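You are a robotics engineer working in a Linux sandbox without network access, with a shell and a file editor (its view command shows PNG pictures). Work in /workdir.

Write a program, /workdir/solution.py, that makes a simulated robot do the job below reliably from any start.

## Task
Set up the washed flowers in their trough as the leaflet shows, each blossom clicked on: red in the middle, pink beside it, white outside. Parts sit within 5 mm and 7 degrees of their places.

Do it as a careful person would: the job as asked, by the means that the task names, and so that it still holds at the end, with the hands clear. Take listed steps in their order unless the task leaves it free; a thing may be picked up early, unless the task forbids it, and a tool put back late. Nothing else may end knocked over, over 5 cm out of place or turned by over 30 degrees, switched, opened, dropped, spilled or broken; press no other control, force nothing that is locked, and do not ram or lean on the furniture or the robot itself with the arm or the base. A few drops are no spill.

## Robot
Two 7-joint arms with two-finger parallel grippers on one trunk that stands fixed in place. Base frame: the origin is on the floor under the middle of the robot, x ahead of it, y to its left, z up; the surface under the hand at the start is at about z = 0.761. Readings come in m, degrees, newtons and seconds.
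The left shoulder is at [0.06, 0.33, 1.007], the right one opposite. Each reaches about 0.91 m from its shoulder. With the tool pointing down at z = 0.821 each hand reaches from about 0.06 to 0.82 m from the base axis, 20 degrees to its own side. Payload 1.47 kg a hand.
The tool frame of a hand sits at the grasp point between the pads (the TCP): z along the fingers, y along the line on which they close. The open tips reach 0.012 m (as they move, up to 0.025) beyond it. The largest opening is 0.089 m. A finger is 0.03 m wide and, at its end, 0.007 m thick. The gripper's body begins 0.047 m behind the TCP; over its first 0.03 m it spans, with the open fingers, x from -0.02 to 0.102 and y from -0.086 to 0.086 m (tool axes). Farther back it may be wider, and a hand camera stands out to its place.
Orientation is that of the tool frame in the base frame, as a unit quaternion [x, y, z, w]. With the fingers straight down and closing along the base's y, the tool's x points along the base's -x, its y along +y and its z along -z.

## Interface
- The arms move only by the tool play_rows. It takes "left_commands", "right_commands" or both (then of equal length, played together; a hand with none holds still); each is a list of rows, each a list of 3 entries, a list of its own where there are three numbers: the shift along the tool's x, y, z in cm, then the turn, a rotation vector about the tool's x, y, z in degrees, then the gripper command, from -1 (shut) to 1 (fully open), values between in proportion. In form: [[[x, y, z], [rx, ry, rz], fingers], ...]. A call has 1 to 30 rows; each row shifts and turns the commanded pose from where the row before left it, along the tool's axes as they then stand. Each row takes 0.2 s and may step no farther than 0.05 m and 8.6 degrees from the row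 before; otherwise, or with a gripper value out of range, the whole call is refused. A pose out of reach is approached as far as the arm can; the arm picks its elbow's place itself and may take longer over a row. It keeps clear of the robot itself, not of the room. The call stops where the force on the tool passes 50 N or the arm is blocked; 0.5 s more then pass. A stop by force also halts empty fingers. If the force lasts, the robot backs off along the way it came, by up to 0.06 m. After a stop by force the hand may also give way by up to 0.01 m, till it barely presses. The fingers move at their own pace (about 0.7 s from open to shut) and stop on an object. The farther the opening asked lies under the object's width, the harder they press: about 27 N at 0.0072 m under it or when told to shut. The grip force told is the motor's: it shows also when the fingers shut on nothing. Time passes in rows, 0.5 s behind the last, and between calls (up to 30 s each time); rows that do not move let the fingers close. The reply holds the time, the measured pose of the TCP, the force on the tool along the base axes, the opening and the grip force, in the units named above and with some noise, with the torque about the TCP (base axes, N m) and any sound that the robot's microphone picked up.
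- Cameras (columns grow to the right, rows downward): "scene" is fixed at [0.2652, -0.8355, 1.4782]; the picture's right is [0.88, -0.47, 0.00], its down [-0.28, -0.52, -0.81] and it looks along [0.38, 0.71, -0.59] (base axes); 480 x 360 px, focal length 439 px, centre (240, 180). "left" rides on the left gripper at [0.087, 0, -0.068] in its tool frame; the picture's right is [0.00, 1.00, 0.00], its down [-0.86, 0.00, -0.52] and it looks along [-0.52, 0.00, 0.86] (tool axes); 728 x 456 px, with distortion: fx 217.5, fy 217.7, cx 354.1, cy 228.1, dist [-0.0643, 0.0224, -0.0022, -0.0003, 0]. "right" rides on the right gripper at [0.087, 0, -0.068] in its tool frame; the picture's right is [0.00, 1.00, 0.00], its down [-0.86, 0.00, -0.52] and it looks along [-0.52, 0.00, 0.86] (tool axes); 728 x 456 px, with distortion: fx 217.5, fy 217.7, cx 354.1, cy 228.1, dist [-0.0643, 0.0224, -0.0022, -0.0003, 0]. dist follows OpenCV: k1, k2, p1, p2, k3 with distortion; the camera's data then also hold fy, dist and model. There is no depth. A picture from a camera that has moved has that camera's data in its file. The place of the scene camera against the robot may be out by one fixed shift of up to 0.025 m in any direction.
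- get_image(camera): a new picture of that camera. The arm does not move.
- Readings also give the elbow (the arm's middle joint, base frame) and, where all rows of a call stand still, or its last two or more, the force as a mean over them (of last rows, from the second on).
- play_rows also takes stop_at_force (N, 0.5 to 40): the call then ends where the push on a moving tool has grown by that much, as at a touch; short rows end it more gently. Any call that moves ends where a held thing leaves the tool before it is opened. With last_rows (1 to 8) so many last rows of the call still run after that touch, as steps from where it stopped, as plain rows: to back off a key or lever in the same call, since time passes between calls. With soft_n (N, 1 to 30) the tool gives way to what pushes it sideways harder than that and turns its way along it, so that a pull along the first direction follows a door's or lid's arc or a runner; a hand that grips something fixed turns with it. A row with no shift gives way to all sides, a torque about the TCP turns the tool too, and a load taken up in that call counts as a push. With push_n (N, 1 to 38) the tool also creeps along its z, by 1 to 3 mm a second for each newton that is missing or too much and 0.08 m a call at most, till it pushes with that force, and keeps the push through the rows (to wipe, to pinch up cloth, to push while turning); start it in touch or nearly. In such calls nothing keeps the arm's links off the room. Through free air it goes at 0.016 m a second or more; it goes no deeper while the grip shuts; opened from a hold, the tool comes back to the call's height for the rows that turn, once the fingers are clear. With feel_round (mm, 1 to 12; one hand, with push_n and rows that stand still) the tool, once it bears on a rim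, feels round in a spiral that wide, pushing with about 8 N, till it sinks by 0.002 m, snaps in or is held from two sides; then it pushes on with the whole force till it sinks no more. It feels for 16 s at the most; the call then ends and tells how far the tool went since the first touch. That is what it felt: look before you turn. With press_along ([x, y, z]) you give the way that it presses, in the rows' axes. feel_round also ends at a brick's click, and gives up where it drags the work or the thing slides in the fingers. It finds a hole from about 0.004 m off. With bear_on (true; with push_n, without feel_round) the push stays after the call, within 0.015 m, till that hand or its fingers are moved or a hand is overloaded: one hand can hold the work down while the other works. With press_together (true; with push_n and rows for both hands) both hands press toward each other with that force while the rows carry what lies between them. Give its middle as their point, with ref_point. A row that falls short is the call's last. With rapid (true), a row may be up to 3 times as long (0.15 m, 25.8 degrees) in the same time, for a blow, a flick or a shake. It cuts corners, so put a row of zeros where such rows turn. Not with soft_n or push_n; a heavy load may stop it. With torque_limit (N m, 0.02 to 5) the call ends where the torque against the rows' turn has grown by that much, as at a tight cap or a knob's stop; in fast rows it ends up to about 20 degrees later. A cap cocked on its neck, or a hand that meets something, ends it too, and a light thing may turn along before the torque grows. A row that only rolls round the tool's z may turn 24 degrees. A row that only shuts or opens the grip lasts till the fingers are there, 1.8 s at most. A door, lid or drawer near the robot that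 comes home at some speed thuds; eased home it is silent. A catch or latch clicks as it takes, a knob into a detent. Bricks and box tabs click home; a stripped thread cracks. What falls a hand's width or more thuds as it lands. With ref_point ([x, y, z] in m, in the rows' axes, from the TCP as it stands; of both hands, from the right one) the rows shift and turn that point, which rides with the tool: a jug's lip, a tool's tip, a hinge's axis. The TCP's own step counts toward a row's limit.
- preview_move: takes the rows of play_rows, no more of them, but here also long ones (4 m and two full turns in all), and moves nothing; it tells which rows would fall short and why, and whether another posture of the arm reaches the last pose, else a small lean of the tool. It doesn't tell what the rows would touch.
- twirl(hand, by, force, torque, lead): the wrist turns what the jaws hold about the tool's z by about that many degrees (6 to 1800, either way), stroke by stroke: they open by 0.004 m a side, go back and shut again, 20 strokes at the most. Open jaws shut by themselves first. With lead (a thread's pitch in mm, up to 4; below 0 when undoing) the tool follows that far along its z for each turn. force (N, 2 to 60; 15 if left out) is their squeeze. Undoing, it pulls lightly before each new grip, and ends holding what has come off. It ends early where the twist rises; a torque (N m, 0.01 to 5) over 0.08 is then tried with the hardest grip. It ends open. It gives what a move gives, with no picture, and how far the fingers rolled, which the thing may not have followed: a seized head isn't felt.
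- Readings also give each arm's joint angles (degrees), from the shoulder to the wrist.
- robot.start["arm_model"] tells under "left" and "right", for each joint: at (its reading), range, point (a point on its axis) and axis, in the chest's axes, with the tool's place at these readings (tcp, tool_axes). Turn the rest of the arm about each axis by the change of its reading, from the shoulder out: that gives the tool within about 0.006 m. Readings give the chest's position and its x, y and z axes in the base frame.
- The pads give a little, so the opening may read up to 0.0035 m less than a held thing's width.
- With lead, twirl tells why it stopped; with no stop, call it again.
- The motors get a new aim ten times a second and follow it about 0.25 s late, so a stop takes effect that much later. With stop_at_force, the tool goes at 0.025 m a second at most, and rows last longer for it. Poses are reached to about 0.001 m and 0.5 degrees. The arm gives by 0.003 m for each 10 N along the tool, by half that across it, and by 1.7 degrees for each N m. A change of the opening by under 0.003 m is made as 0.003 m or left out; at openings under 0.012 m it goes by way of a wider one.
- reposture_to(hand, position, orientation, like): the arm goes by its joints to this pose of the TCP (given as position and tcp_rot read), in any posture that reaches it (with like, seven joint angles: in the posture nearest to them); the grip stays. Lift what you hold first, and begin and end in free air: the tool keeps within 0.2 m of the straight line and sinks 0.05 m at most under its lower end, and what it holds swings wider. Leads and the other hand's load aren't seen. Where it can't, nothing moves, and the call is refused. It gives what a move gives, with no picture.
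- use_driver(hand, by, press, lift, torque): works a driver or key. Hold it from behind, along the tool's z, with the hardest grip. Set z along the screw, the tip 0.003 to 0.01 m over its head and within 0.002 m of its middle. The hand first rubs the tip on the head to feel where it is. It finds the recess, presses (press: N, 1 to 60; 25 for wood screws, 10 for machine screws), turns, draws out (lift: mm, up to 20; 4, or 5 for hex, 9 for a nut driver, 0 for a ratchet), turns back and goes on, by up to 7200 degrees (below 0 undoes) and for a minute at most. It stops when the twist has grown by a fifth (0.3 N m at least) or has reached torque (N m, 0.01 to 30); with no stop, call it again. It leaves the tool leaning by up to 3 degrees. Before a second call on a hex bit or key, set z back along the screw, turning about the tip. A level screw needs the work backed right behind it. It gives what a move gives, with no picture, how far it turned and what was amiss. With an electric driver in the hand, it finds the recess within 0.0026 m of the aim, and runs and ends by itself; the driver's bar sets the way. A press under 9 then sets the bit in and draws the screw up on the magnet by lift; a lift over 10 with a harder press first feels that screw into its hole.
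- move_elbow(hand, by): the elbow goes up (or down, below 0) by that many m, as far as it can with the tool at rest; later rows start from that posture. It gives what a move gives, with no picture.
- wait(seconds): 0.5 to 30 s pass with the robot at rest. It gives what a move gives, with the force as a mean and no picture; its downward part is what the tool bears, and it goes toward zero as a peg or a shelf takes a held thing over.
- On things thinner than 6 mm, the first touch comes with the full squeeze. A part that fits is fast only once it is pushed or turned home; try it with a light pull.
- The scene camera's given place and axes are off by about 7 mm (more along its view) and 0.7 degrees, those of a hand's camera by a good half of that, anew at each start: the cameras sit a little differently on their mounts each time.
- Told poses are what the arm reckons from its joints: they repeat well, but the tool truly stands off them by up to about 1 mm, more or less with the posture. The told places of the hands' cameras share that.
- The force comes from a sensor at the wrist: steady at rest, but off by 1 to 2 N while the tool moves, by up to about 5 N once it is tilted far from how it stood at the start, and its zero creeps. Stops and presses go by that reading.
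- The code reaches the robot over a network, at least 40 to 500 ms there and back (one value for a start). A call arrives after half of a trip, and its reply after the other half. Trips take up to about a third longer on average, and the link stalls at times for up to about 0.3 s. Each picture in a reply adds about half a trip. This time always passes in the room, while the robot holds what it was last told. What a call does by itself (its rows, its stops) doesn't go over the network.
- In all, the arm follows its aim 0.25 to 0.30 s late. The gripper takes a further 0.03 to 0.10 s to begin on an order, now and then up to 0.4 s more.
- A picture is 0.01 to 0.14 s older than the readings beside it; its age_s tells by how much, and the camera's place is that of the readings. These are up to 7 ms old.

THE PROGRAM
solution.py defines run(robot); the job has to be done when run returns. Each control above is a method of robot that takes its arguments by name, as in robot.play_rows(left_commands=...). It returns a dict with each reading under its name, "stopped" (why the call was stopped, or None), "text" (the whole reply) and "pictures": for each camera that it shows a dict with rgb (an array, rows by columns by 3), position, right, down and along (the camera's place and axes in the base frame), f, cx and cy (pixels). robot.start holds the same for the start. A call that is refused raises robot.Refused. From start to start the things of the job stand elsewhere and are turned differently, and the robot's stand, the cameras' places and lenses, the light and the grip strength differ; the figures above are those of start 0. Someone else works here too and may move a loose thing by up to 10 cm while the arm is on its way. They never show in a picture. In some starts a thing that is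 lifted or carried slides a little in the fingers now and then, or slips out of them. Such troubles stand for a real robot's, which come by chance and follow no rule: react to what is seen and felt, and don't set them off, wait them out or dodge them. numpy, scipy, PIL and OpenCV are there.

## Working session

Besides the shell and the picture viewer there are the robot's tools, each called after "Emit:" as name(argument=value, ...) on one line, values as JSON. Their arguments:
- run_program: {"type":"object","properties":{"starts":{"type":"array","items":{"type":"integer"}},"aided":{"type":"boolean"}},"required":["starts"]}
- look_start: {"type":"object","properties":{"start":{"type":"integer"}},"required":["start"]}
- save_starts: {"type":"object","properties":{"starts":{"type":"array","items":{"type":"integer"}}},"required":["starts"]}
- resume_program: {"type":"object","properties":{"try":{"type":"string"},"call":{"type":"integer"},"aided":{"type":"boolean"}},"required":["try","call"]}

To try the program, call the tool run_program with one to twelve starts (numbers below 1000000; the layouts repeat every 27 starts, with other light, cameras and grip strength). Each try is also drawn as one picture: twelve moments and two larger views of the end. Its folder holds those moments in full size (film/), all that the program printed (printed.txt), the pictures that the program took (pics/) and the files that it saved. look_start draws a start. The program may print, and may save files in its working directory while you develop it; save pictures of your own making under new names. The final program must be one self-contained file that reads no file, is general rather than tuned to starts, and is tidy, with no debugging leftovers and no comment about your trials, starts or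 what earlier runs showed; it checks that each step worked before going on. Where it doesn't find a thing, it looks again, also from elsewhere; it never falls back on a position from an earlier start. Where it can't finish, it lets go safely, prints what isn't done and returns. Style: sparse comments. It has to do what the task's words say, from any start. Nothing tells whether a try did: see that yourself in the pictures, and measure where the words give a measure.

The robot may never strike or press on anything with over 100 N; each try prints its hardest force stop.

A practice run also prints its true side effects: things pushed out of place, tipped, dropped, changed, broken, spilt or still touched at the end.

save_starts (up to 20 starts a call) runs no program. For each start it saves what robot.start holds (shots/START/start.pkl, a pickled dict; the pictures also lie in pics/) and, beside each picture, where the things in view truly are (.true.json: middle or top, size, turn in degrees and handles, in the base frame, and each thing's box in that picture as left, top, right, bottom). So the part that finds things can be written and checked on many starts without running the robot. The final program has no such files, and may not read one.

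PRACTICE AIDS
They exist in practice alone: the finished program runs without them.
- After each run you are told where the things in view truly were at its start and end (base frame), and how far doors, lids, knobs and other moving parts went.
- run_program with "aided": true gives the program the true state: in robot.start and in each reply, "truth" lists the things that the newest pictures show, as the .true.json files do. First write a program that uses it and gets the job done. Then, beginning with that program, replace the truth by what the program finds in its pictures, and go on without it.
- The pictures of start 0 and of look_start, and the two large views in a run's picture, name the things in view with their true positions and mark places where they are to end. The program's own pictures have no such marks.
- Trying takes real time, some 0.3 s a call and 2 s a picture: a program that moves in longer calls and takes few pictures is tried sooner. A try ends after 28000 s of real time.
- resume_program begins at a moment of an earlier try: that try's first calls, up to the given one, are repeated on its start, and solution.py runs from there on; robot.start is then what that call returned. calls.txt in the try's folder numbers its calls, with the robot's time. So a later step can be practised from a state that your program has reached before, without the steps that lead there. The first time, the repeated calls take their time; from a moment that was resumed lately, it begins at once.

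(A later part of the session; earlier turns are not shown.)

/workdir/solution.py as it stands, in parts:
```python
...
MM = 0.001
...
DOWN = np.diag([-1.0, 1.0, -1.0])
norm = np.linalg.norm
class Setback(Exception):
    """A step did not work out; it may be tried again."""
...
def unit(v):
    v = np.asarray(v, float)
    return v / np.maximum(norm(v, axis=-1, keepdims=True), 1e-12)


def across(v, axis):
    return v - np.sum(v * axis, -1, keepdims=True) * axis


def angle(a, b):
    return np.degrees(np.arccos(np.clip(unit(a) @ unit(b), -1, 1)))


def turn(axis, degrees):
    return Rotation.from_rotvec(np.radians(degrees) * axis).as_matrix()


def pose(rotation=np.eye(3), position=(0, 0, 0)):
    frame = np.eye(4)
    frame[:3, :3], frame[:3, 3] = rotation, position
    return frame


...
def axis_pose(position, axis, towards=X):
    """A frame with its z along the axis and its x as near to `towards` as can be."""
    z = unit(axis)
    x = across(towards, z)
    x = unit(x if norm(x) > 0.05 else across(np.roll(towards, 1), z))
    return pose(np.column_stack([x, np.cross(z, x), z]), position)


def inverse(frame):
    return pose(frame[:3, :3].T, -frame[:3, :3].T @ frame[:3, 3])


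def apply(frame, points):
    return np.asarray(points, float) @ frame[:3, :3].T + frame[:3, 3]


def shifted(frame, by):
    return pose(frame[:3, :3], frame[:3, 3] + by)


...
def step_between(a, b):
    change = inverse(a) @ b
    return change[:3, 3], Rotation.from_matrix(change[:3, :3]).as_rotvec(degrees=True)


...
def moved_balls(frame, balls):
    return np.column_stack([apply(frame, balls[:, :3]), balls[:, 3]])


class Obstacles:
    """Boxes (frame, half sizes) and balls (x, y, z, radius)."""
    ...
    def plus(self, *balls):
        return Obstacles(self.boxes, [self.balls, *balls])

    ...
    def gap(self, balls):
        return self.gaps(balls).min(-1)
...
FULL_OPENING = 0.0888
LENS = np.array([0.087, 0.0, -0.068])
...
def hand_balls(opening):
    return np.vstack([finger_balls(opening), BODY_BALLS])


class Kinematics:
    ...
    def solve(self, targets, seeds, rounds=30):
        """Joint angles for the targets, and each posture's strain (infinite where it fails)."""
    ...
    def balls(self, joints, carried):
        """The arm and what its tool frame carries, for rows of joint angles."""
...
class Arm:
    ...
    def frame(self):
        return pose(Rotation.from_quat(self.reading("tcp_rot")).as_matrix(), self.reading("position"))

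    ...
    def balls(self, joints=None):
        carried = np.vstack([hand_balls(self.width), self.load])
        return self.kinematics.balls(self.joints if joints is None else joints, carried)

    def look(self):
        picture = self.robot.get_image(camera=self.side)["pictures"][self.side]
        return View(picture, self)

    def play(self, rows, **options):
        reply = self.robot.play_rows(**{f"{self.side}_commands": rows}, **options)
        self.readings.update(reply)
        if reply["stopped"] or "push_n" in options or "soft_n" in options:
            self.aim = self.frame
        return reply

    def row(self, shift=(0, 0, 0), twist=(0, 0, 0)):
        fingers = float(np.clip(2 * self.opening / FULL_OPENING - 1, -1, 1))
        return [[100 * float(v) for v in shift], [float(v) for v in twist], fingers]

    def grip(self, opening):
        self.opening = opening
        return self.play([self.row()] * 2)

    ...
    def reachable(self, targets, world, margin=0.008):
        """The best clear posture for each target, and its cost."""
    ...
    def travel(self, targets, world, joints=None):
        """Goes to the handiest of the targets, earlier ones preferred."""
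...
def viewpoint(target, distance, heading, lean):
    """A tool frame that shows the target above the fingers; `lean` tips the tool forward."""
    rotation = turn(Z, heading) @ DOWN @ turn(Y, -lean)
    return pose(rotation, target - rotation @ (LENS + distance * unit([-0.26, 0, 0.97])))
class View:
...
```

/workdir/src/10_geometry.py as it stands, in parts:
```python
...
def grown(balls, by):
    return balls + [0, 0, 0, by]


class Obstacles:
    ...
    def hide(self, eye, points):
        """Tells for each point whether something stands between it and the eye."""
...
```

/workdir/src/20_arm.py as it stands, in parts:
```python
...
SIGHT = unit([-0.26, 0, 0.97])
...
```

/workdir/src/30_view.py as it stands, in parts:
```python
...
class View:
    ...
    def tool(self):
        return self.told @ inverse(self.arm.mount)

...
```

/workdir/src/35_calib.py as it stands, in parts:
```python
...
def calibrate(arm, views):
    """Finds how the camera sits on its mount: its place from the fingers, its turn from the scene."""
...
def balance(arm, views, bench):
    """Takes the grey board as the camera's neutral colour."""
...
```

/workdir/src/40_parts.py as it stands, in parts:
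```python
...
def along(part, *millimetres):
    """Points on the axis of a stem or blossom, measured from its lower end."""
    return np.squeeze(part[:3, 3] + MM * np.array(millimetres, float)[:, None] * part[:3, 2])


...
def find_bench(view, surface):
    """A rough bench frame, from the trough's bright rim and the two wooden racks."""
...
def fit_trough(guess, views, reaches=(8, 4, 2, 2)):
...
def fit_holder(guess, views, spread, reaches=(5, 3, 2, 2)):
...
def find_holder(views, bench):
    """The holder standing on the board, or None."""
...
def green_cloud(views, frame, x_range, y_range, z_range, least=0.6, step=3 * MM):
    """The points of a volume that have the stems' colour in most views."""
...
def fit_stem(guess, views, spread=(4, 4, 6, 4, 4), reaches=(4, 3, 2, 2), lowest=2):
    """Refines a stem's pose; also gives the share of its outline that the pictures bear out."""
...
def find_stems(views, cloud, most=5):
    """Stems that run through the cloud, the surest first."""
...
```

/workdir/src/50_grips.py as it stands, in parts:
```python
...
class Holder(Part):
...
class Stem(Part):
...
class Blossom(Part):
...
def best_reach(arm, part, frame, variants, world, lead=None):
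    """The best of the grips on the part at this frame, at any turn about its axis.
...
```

View /workdir/v/a.png

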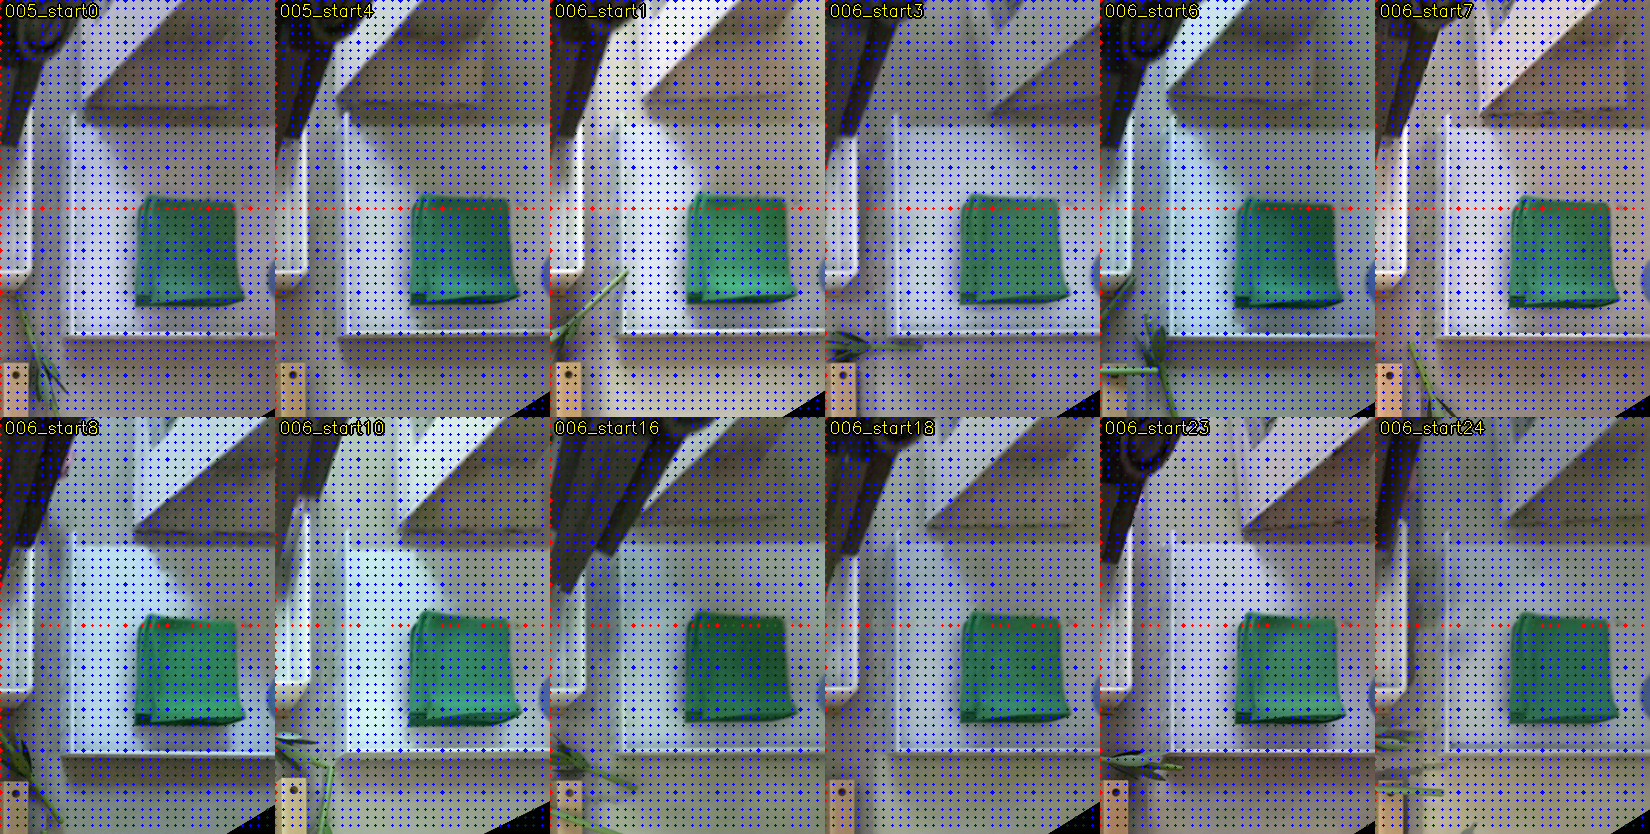

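```bash
cd /workdir && cat > src/60_job.py <<'E'
# ---------------------------------------------------------------- the job

def block(x, y, z):
    low, high = MM * np.transpose([x, y, z])
    return pose(position=(low + high) / 2), (high - low) / 2


SURFACE = 0.761
TROUGH_FLOOR = 4 * MM
FURNITURE = [
    block((-205, 700), (-700, 590), (-90, -8)), block((-185, 65), (-380, 380), (-8, 0)),  # table, board
    block((22.5, 27), (-92, 92), (0, 45)), block((-27, -22.5), (-92, 92), (0, 45)),  # trough
    block((-27, 27), (88, 92), (0, 45)), block((-27, 27), (-92, -88), (0, 45)),
    block((27, 34), (-65, 65), (0, 8)), block((-34, -27), (-65, 65), (0, 8)),  # its cleats
    block((-18, 18), (92, 99), (0, 8)), block((-18, 18), (-99, -92), (0, 8)),
    *[(pose(position=centre), half) for centre, half in RACKS],
    *[(pose(position=peg), np.array([3, 3, 5]) * MM) for peg in PEGS],
    block((82, 88), (-122, 153), (-8, 17)), block((82, 420), (147, 153), (-8, 17)),  # tray
    block((82, 420), (-122, -116), (-8, 17)), block((82, 420), (-122, 153), (-8, -4)),
    block((160, 295), (-20, 120), (-8, 22)), block((330, 430), (-100, 0), (-8, 265)),  # cloth, bottle
    (pose(turn(Y, 20), (0.225, -0.36, 0.11)), np.array([0.085, 0.225, 0.15])),  # leaflet
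    block((-400, 700), (605, 900), (-700, 1200))]  # wardrobe
DOME = np.array([turn(Z, heading) @ turn(Y, -rise) @ X for rise in range(8, 89, 10)
                 for heading in np.arange(0, 360, 12 / np.cos(np.radians(rise)))])


class Job:
    def __init__(self, robot):
        readings = dict(robot.start)
        self.robot = robot
        self.arms = self.left, self.right = Arm(robot, "left", readings), Arm(robot, "right", readings)
        self.left.other, self.right.other = self.right, self.left
        self.bench = None
        self.holder = None
        self.loose = []
        self.planted = {}
        self.crowned = {}

    def world(self, *without):
        if self.bench is None:
            return Obstacles([block((250, 1400), (-1000, 1000), (0, 900)), block((700, 1400), (-1000, 1000), (0, 1050))])
        parts = [self.holder, *self.loose, *self.planted.values(), *self.crowned.values()]
        return Obstacles([(self.bench @ frame, half) for frame, half in FURNITURE],
                         [part.balls for part in parts if part and part not in without])

    # ------------------------------------------------------------ moving about

    def go(self, arm, targets, costs=None):
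        """Goes to the handiest of the targets without disturbing the other arm."""
        world = self.world()
        joints, strain = arm.reachable(targets, world.plus(grown(arm.other.balls()[0], 0.012)))
        costs = strain + (0.15 * np.arange(len(targets)) if costs is None else costs)
        for index in np.argsort(costs)[:5]:
            if np.isfinite(costs[index]) and arm.travel(targets[index], joints[index], world):
                return
        raise Setback(f"the {arm.side} arm has no clear way")

    def park(self, arm):
        side = 1 if arm is self.left else -1
        self.go(arm, [pose(turn(Z, side * heading) @ DOWN, (0.42, side * 0.38, z))
                      for z in (1.04, 1.12) for heading in (30, 120, -100)])

    def approach(self, arm, reach):
        other = Obstacles(balls=arm.other.balls())
        ends = [reach.joints, arm.kinematics.solve([reach.tool], [reach.joints], 10)[0][0]]
        if other.gap(arm.balls(ends)).min() < 0.03 or not arm.travel(reach.hover, reach.joints, self.world()):
            self.park(arm.other)
            if not arm.travel(reach.hover, reach.joints, self.world()):
                raise Setback(f"the {arm.side} arm has no clear way")

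    def look(self, arm, *subjects):
        view = arm.look()
        view.hiders = self.hiders(arm, *subjects)
        return view

    def hiders(self, arm, *subjects):
        return self.world(*subjects).plus(moved_balls(arm.other.frame, hand_balls(arm.other.width)))

    def overlook(self, arm, spot, distance, heading, lean):
        yaw = np.degrees(np.arctan2(self.bench[1, 0], self.bench[0, 0]))
        self.go(arm, [viewpoint(apply(self.bench, spot), distance, yaw + heading + swerve, lean + more)
                      for more in (0, 12, 25, 38) for swerve in (0, 15, -15)])
        return arm.look()

    def peer(self, arm, spots, wish, distance, *subjects):
        """Looks at the spots from the clear direction that `wish` rates lowest."""
        hiders, target = self.hiders(arm, *subjects), spots.mean(0)
        world = self.world().plus(grown(arm.other.balls()[0], 0.012))
        costs = wish(DOME) + [4 * hiders.hide(target + distance * way, spots).mean() for way in DOME]
        eye = inverse(axis_pose(LENS, SIGHT))
        for batch in np.split(np.argsort(costs)[:48], 4):
            options = [(costs[i] + 3 * (far - 1), axis_pose(target + far * distance * DOME[i], -DOME[i])
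                        @ pose(turn(Z, roll)) @ eye) for i in batch for far in (1, 1.2, 1.45) for roll in range(0, 360, 40)]
            prices, tools = map(np.array, zip(*options))
            clear = [i for i in np.argsort(prices) if world.gap(moved_balls(tools[i], hand_balls(arm.width))) > 0.014]
            try:
                if clear:
                    self.go(arm, tools[clear[:90]], prices[clear[:90]])
                    return self.look(arm, *subjects)
            except Setback as setback:
                print("  peer:", setback)
        raise Setback(f"the {arm.side} camera has no clear view")

    # ------------------------------------------------------------ surveying

    def calibration_views(self, arm, first):
        views = [first]
        for opening in (FULL_OPENING, 0.02):
            arm.grip(opening)
            views.append(arm.look())
        arm.grip(SLIM)
        return views

    def left_views(self):
        return [self.overlook(self.left, *sight) for sight in (
            ((-0.05, 0, 0.02), 0.26, 5, 30), ((-0.12, 0.2, 0), 0.29, 10, -10), ((0.02, 0.2, 0), 0.29, 10, -10),
            ((-0.05, 0.33, 0), 0.29, 30, 0), ((-0.05, 0.3, 0), 0.29, -100, -5), ((-0.05, 0.1, 0), 0.29, -80, 5))]

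    def right_views(self):
        return [self.overlook(self.right, *sight) for sight in (
            ((-0.06, -0.2, 0.02), 0.27, -15, -10), ((-0.06, -0.33, 0.02), 0.27, -30, -5),
            ((-0.06, -0.27, 0.02), 0.25, -25, 40), ((-0.06, -0.27, 0.02), 0.25, 45, 40), ((-0.05, -0.1, 0.02), 0.26, 80, 5))]

    def get_bearings(self):
        self.park(self.right)
        self.go(self.left, [viewpoint(np.array([0.58, 0.12, SURFACE]), 0.39, heading, 5) for heading in (5, 20)])
        self.bench = find_bench(self.left.look(), SURFACE)
        out = {}
        for arm, more in ((self.left, self.left_views), (self.right, self.right_views)):
            arm.grip(SLIM)
            first = self.overlook(arm, (0, 0, 0.045), 0.2, 5 if arm is self.left else -5, -8)
            views = self.calibration_views(arm, first) + more()
            calibrate(arm, views)
            if arm is self.left:
                self.bench, support = fit_trough(self.bench, [views[0], views[3], views[-1]])
                print("  trough", support)
                self.park(arm)
            balance(arm, views, self.bench)
            out[arm] = [first] + views[3:]
        return out

    # ------------------------------------------------------------ handling

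    def plan(self, part, goal, lead, arms=None):
        """The best arm, and its reaches for taking the part and for bringing it to the goal."""
        world, best = self.world(part), (np.inf, None, None, None)
        for arm in arms or self.arms:
            if norm(part.frame[:2, 3] - arm.kinematics.points[0, :2]) > 0.9:
                continue
            for cost, variants in sorted(part.styles, key=lambda style: style[0]):
                if cost + 1 > best[0]:
                    break
                pick = best_reach(arm, part, part.frame, variants, world)
                if cost + pick.cost < best[0]:
                    put = best_reach(arm, part, goal, [(0, pick.grip)], world, lead)
                    best = min(best, (cost + pick.cost + put.cost, arm, pick, put), key=lambda option: option[0])
        return best


SLIM = 0.013
E
cat > exp2.py <<'E'
def fmt(x): return np.round(np.asarray(x,float),1).tolist()
def rep(a,r,t=''):
    print('  ',t,'clk',r['clock'],'stop',r['stopped'],'w',a.width,'ff',a.readings[a.side+'_finger_force'],'F',fmt(a.force),'z',round((a.frame[2,3]-J.bench[2,3])*1e3,1),{k:v for k,v in r.items() if k not in J.robot.start and k not in('stopped','text','pictures','truth')})
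def err(A,B): return fmt(np.r_[step_between(A,B)]*[1e3,1e3,1e3,1,1,1])
def side_wish(axis,rise,views,at):
    def wish(w):
        c=np.abs(np.degrees(np.arcsin(np.clip(w@axis,-1,1)))-rise)/20
        for v in views:
            c=c+3*np.maximum(0,np.abs(unit(across(w,axis))@unit(across(v.position-at,axis)))-.3)
        return c
    return wish
def take(arm,part,pick,lift):
    arm.grip(part.opening);J.approach(arm,pick);J.look(arm,part)
    rep(arm,arm.line(pick.tool,.004,stop_at_force=8),'down')
    rep(arm,arm.grip(0),'grip');J.loose.remove(part)
    held=inverse(arm.aim)@part.frame;arm.load=moved_balls(held,part.shape)
    rep(arm,arm.line(shifted(arm.aim,lift*Z),.01),'lift')
    return held
def run(robot):
    global J
    J=Job(robot);V=J.get_bearings();L,R=J.arms
    h=find_holder(V[L],J.bench);H=Holder(fit_holder(h,V[L],[4,4,2,.01,.01,3])[0])
    S=[Stem(s) for s in find_stems(V[L],green_cloud(V[L],J.bench,(-.3,.2),(-.25,.56),(-.008,.18)))]
    T={tuple(t['centre']):t for t in robot.start['truth']+robot.get_image(camera='right')['truth'] if 'blossom' in t['name']}.values()
    Bl=[Blossom(pose(position=(*t['centre'][:2],J.bench[2,3])),t['name'].split()[0]) for t in T]
    J.loose=[H,*S,*Bl];print('found',len(S),len(Bl))
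    goal=J.bench@pose(position=TROUGH_FLOOR*Z)
    c,arm,pick,put=J.plan(H,goal,.06)
    W=[]
    for _ in range(2): W.append(J.peer(arm,apply(H.frame,MOUTHS*[1,1,.5]),side_wish(Z,55,W,H.frame[:3,3]),.2,H))
    H.frame,s=fit_holder(H.frame,W,[4,4,2,.01,.01,3],(8,5,3,2,2));print('  holder',s,c,arm.side)
    c,arm,pick,put=J.plan(H,goal,.06,[arm])
    held=take(arm,H,pick,.07);J.approach(arm,put)
    goal=put.tool@held;W=[J.look(arm)]
    W.append(J.peer(arm.other,apply(arm.aim@held,MOUTHS*[1,1,.2]),side_wish(Z,30,W,goal[:3,3]),.2))
    f,s=fit_holder(arm.aim@held,W,[3,3,3,3,3,3]);b,s2=fit_trough(J.bench,W,(3,2,2));print('  in hand',err(arm.aim@held,f),s,'bench',err(J.bench,b),s2)
    held=inverse(arm.aim)@f;goal=b@inverse(J.bench)@goal
    arm.line(shifted(goal,.046*Z)@inverse(held),.005)
    rep(arm,arm.line(shifted(goal,-.006*Z)@inverse(held),.002,stop_at_force=5),'seat');print('holder at',err(goal,arm.frame@held))
    arm.grip(.028);arm.line(shifted(arm.aim,.06*Z));J.holder=H;H.frame=goal
    W=[J.look(arm,H),J.look(arm.other,H)];f,s=fit_holder(goal,W,[2,2,2,.1,.1,1]);print('  seated',err(goal,f),s)
    H.frame=f if f[:3,1]@J.bench[:3,1]>0 else f@pose(turn(Z,180))
    for slot in range(2):
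        goal=H.frame@axis_pose(MOUTHS[slot]-BORE_DEPTH*TUBE_AXES[slot],TUBE_AXES[slot])
        P=[(J.plan(s,goal,.06,[L]),s) for s in J.loose if isinstance(s,Stem)];print('  costs',fmt([p[0][0] for p in P]))
        (c,arm,pick,put),st=min(P,key=lambda p:p[0][0]);W=[];arm.grip(.018)
        for _ in range(2): W.append(J.peer(arm,along(st.frame,0,30,60,155),lambda w:side_wish(st.axis,0,W,st.frame[:3,3])(w)+3*np.abs(w[:,2]-.82),.17,st))
        f,s=fit_stem(st.frame,W,reaches=(8,5,3,2,2));print('  stem',err(st.frame,f),s);st.frame=axis_pose(f[:3,3],f[:3,2],-Z)
        c,arm,pick,put=J.plan(st,goal,.06,[arm]);print('  grip',c,fmt(pick.grip[:3,3]*1e3),round(angle(pick.grip[:3,2],-Z)))
        held=take(arm,st,pick,.07);J.approach(arm,put);goal=put.tool@held
        W=[J.look(arm,H)];W.append(J.peer(arm.other,along(goal,30,40,60,80),side_wish(goal[:3,2],25,W,goal[:3,3]),.17,H))
        for it in range(2):
            f,s=fit_stem(arm.aim@held,W,reaches=(8,5,3,2,2));hf,s2=fit_holder(H.frame,W,[2,2,2,.5,.5,1])
            print('  in hand',err(arm.aim@held,f),s,'holder',err(H.frame,hf),s2)
            held=inverse(arm.aim)@f;g=hf@inverse(H.frame)@goal
            arm.line(g@pose(position=.046*Z)@inverse(held),.004)
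            if it==0: W=[J.look(arm,H),J.look(arm.other,H)]
        rep(arm,arm.line(g@pose(position=.025*Z)@inverse(held),.0015,stop_at_force=4),'in');print('stem at',err(g,arm.frame@held))
        if slot==0: rep(arm,arm.line(g@pose(position=-.004*Z)@inverse(held),.0015,stop_at_force=4),'in');print('stem at',err(g,arm.frame@held))
        J.look(arm,H);rep(arm,arm.grip(.018),'open');arm.line(arm.aim@pose(position=-.06*Z),.01)
        st.frame=g;J.planted[slot]=st;W=[J.look(arm,st),J.look(arm.other,st)]
        f,s=fit_stem(g,W,reaches=(8,5,3,2,2),lowest=45);print('stands',err(g,f),round(s,2));st.frame=f
    for slot,col in ((0,'red'),(1,'pink')):
        st=J.planted[slot];goal=st.frame@pose(position=.150*Z)
        P=[(J.plan(s,goal,.035,[R]),s) for s in J.loose if s.colour==col]
        (c,arm,pick,put),b=min(P,key=lambda p:p[0][0]);print('  blossom',c,round(angle(pick.grip[:3,2],-Z)))
        W=[]
        for _ in range(2): W.append(J.peer(arm,along(b.frame,4,8,25),side_wish(Z,30,W,b.frame[:3,3]),.17,b))
        held=take(arm,b,pick,.07);J.approach(arm,put);goal=put.tool@held
        W=[];J.look(arm,st)
        for _ in range(2): W.append(J.peer(arm.other,along(goal,0,10,35,45),side_wish(goal[:3,2],5,W,goal[:3,3]),.17,st))
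        rep(arm,arm.line(goal@pose(position=.014*Z)@inverse(held),.004),'near');J.look(arm.other);J.look(arm)
        rep(arm,arm.line(goal@pose(position=-.003*Z)@inverse(held),.001,stop_at_force=3),'touch');print('blossom at',err(goal,arm.frame@held));J.look(arm.other)
        r=arm.play([arm.row()]*5,push_n=20,feel_round=4,press_along=(-arm.aim[:3,:3].T@goal[:3,2]).tolist());rep(arm,r,'feel');print('  ',r['text'][:300].replace('\n','|'));print('blossom at',err(goal,arm.frame@held));J.look(arm.other)
        arm.grip(.06);arm.line(arm.aim@pose(position=-.06*Z),.01);arm.load=np.zeros((0,4));b.frame=goal;J.crowned[slot]=b;J.look(arm.other)
E
sed -i 's/arm.grip(.028);arm.line/arm.load=np.zeros((0,4));arm.grip(.028);arm.line/; s/J.look(arm,H);rep(arm,arm.grip(.018)/arm.load=np.zeros((0,4));J.look(arm,H);rep(arm,arm.grip(.018)/' exp2.py
cat > dev_log.py <<'E'
import pickle as _pickle, time as _time, traceback as _tb
_LOG = []
_say = print
_NOTES = []
def print(*a, **k):
    line = " ".join(str(x) for x in a)
    with open("notes.txt", "a") as f: f.write(line + "\n")
    if not line.startswith(" "): _NOTES.append(line)
def _logged_look(self, *a, **k):
    import sys
    reply = self.robot.get_image(camera=self.side)
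    pic = reply["pictures"][self.side]
    f = sys._getframe(1); tag = []; job = None
    while f:
        tag.append(f.f_code.co_name); job = job or (f.f_locals.get("self") if isinstance(f.f_locals.get("self"), Job) else None); f = f.f_back
    extra = job and dict(bench=job.bench, holder=job.holder and job.holder.frame, loose=[(type(p).__name__, p.frame, p.colour) for p in job.loose],
                         planted={k: p.frame for k, p in job.planted.items()}, crowned={k: p.frame for k, p in job.crowned.items()})
    _LOG.append(dict(side=self.side, pic=pic, fix=self.lens_fix.copy(), tint=self.tint.copy(), tag=tag[:5], truth=reply.get("truth"), extra=extra,
                     readings={k: v for k, v in self.readings.items() if k not in ("pictures", "truth", "text")}))
    print(f"  [view {len(_LOG)-1} {self.side} {'<'.join(t for t in tag[:4] if t not in ('look', '<listcomp>'))} t={self.readings['clock']}]")
    view = View(pic, self); self.mounts.append(view.mount); view.index = len(_LOG) - 1
    return view
Arm.look = _logged_look
_run = run
def run(robot):
    t = _time.time(); c = _time.process_time()
    try:
        _run(robot)
    except Exception:
        print("CRASH " + _tb.format_exc()[-600:])
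    finally:
        _pickle.dump(_LOG, open("log.pkl", "wb"))
        _say("\n".join(_NOTES)[-700:])
        _say("real", round(_time.time() - t), "cpu", round(_time.process_time() - c), "views", len(_LOG))
E
cat src/*.py exp2.py dev_log.py > solution.py; python3 -c "import solution"
```

```text
(no output)
```

Emit:
run_program(starts=[1,3,7], aided=true)

```text
start 1: the program ran to its end; ended at 157 s after 97 calls; force stops 0; side effects: none; picture: runs/007_start1/film.png
truly, at the start (base frame, m): stem holder middle [0.44, 0.22, 0.805], turned 121.0 degrees; leafy stem middle [0.498, 0.442, 0.779], turned 9.0 degrees; leafy stem middle [0.364, 0.403, 0.778], turned 150.0 degrees; leafy stem middle [0.434, 0.068, 0.78], turned -35.0 degrees; leafy stem middle [0.397, 0.484, 0.779], turned 100.0 degrees; leafy stem middle [0.57, 0.27, 0.786], turned -126.0 degrees; white blossom middle [0.497, -0.122, 0.786], turned 122.0 degrees; pink blossom middle [0.393, -0.046, 0.786], turned 136.0 degrees; red blossom middle [0.55, -0.221, 0.786], turned -2.0 degrees; pink blossom middle [0.524, -0.016, 0.786], turned -87.0 degrees; white blossom middle [0.428, -0.152, 0.786], turned 18.0 degrees; flower board middle [0.496, 0.128, 0.778], turned -83.0 degrees; flower trough middle [0.556, 0.135, 0.789], turned -83.0 degrees; flower leaflet middle [0.807, -0.207, 0.892], turned -86.0 degrees; microfibre cloth middle [0.782, 0.21, 0.773], its own corners [[0.719, 0.266, 0.767], [0.717, 0.257, 0.773], [0.71, 0.254, 0.779], [0.724, 0.267, 0.784]], 28% lying open
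truly, at the end (base frame, m): stem holder middle [0.556, 0.135, 0.811], turned 96.0 degrees; leafy stem middle [0.556, 0.136, 0.889], turned 29.0 degrees; leafy stem middle [0.434, 0.068, 0.78], turned -35.0 degrees; leafy stem middle [0.397, 0.484, 0.779], turned 100.0 degrees; leafy stem middle [0.57, 0.27, 0.786], turned -126.0 degrees; white blossom middle [0.497, -0.122, 0.786], turned 122.0 degrees; pink blossom middle [0.393, -0.046, 0.786], turned 136.0 degrees; red blossom middle [0.55, -0.221, 0.786], turned -2.0 degrees; pink blossom middle [0.524, -0.016, 0.786], turned -87.0 degrees; white blossom middle [0.428, -0.152, 0.786], turned 18.0 degrees; flower board middle [0.496, 0.128, 0.778], turned -83.0 degrees; flower trough middle [0.556, 0.135, 0.789], turned -83.0 degrees; microfibre cloth middle [0.782, 0.21, 0.773], its own corners [[0.719, 0.266, 0.767], [0.717, 0.257, 0.773], [0.71, 0.254, 0.779], [0.724, 0.267, 0.784]], 28% lying open; tray middle [0.821, 0.181, 0.771], turned -83.0 degrees; spray bottle middle [0.929, 0.254, 0.852], turned -171.0 degrees; spray head middle [0.926, 0.254, 0.889], turned -171.0 degrees
found 5 5
holder at [-0.6, 1.9, 38.9, 0.3, 0.4, 0.4]
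stem at [0.7, 0.5, 40.5, -0.0, -0.1, 0.2]
stem at [0.3, -0.0, 2.7, -0.1, -0.0, -0.4]
stands [1.1, -0.9, 0.4, -0.2, -0.1, -0.0] 0.56
CRASH Traceback (most recent call last):
  File "solution.py", line 1249, in run
    _run(robot)
    ~~~~^^^^^^^
  File "solution.py", line 1192, in run
    (c,arm,pick,put),st=min(P,key=lambda p:p[0][0]);W=[];arm.grip(.018)
                                                         ^^^^^^^^
AttributeError: 'NoneType' object has no attribute 'grip'

real 226 cpu 25 views 35

start 3: the program ran to its end; ended at 406 s after 197 calls; force stops 0; side effects: none; picture: runs/007_start3/film.png
truly, at the start (base frame, m): stem holder middle [0.517, -0.022, 0.803], turned -116.0 degrees; leafy stem middle [0.527, 0.243, 0.794], turned -112.0 degrees; leafy stem middle [0.506, 0.158, 0.777], turned 108.0 degrees; leafy stem middle [0.67, 0.158, 0.775], turned -95.0 degrees; leafy stem middle [0.508, 0.201, 0.778], turned -35.0 degrees; leafy stem middle [0.485, 0.294, 0.778], turned -5.0 degrees; white blossom middle [0.615, -0.257, 0.784], turned -91.0 degrees; pink blossom middle [0.439, -0.191, 0.784], turned 139.0 degrees; red blossom middle [0.638, -0.357, 0.784], turned 1.0 degrees; pink blossom middle [0.551, -0.149, 0.784], turned -178.0 degrees; white blossom middle [0.524, -0.295, 0.784], turned -91.0 degrees; flower board middle [0.556, -0.005, 0.776], turned -91.0 degrees; flower trough middle [0.616, -0.007, 0.787], turned -91.0 degrees; microfibre cloth middle [0.85, 0.036, 0.771], its own corners [[0.796, 0.101, 0.765], [0.793, 0.092, 0.771], [0.785, 0.09, 0.777], [0.801, 0.101, 0.782]], 28% lying open
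truly, at the end (base frame, m): stem holder middle [0.615, -0.006, 0.809], turned -91.0 degrees; leafy stem middle [0.615, -0.007, 0.887], turned 86.0 degrees; leafy stem middle [0.506, 0.158, 0.777], turned 107.0 degrees; leafy stem middle [0.67, 0.158, 0.775], turned -95.0 degrees; leafy stem middle [0.508, 0.201, 0.778], turned -35.0 degrees; leafy stem middle [0.617, 0.038, 0.876], turned -99.0 degrees; white blossom middle [0.615, -0.257, 0.784], turned -91.0 degrees; pink blossom middle [0.618, 0.058, 0.963], turned -87.0 degrees; red blossom middle [0.683, -0.084, 0.776], turned 45.0 degrees; pink blossom middle [0.551, -0.149, 0.784], turned -178.0 degrees; white blossom middle [0.524, -0.295, 0.784], turned -91.0 degrees; flower trough middle [0.616, -0.007, 0.787], turned -91.0 degrees; flower board middle [0.556, -0.005, 0.776], turned -91.0 degrees; microfibre cloth middle [0.85, 0.036, 0.771], its own corners [[0.796, 0.101, 0.765], [0.793, 0.092, 0.771], [0.785, 0.09, 0.777], [0.801, 0.101, 0.782]], 28% lying open; tray middle [0.885, 0.002, 0.769], turned -91.0 degrees; spray head middle [1.0, 0.06, 0.887], turned -179.0 degrees
found 5 5
holder at [-0.1, -0.3, 0.7, -0.1, 0.1, 0.0]
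stem at [0.5, -0.2, 27.3, -0.2, -0.0, 0.1]
stem at [0.6, -0.3, 22.7, -0.2, 0.0, 0.2]
stands [1.0, -3.6, -1.1, -1.9, 0.2, -0.0] 0.52
stem at [-0.2, -0.4, 25.4, -0.1, -0.1, -0.0]
stands [1.5, -2.6, 0.1, -2.0, -1.9, -0.0] 0.48
blossom at [1.0, 0.5, 11.6, 0.2, 0.1, 0.1]
blossom at [-0.1, 1.1, 11.3, 0.0, -0.6, -1.0]
blossom at [0.0, -0.8, 3.0, 0.0, 0.0, 0.1]
blossom at [1.1, -1.3, 1.3, -1.3, -0.0, -0.0]
real 597 cpu 51 views 67

start 7: the program ran to its end; ended at 326 s after 195 calls; force stops 0; side effects: none; picture: runs/007_start7/film.png
truly, at the start (base frame, m): stem holder middle [0.446, 0.214, 0.798], turned 7.0 degrees; leafy stem middle [0.405, 0.32, 0.772], turned -39.0 degrees; leafy stem middle [0.621, 0.312, 0.768], turned 166.0 degrees; leafy stem middle [0.469, 0.249, 0.774], turned 83.0 degrees; leafy stem middle [0.446, 0.383, 0.773], turned 133.0 degrees; leafy stem middle [0.459, 0.128, 0.772], turned -180.0 degrees; white blossom middle [0.561, -0.172, 0.779], turned -89.0 degrees; pink blossom middle [0.407, -0.122, 0.779], turned 103.0 degrees; red blossom middle [0.567, -0.295, 0.779], turned -11.0 degrees; pink blossom middle [0.537, -0.1, 0.779], turned 32.0 degrees; white blossom middle [0.416, -0.193, 0.779], turned -177.0 degrees; flower trough middle [0.55, 0.078, 0.782], turned -89.0 degrees; flower board middle [0.49, 0.076, 0.771], turned -89.0 degrees; flower leaflet middle [0.782, -0.272, 0.884], turned -92.0 degrees
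truly, at the end (base frame, m): stem holder middle [0.549, 0.078, 0.804], turned -89.0 degrees; leafy stem middle [0.405, 0.32, 0.772], turned -39.0 degrees; leafy stem middle [0.548, 0.122, 0.871], turned -168.0 degrees; leafy stem middle [0.549, 0.078, 0.882], turned 146.0 degrees; leafy stem middle [0.445, 0.384, 0.773], turned 145.0 degrees; leafy stem middle [0.486, 0.115, 0.772], turned 179.0 degrees; white blossom middle [0.561, -0.172, 0.779], turned -90.0 degrees; pink blossom middle [0.407, -0.122, 0.779], turned 103.0 degrees; red blossom middle [0.549, 0.078, 0.971], turned 64.0 degrees; pink blossom middle [0.548, 0.142, 0.958], turned -77.0 degrees; white blossom middle [0.416, -0.193, 0.779], turned -177.0 degrees; flower board middle [0.49, 0.076, 0.771], turned -89.0 degrees; flower trough middle [0.55, 0.078, 0.782], turned -89.0 degrees; microfibre cloth middle [0.781, 0.133, 0.766], its own corners [[0.724, 0.195, 0.76], [0.721, 0.185, 0.766], [0.713, 0.183, 0.772], [0.729, 0.195, 0.777]], 28% lying open; tray middle [0.818, 0.1, 0.764], turned -89.0 degrees; spray head middle [0.929, 0.164, 0.882], turned -177.0 degrees
found 5 5
holder at [-0.4, 0.3, 2.6, -0.1, 0.3, -0.0]
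stem at [0.2, 0.7, 25.7, -0.0, 0.0, -0.2]
stem at [0.7, 0.9, 0.7, -0.1, -0.1, -0.1]
stands [0.2, 1.2, -0.8, -0.1, 0.0, 0.0] 0.53
stem at [0.0, -0.0, 24.1, 0.0, 0.1, -0.2]
stands [1.9, 1.8, 0.2, 0.1, -0.3, 0.0] 0.53
blossom at [-0.0, -0.5, 2.4, -0.1, 0.0, 0.1]
blossom at [0.8, -0.6, 0.7, 0.1, 0.4, -0.1]
blossom at [-0.1, -0.2, 2.9, -0.0, 0.1, -0.1]
blossom at [-0.8, 1.3, 1.4, -0.5, 0.1, -0.2]
real 507 cpu 50 views 67
```

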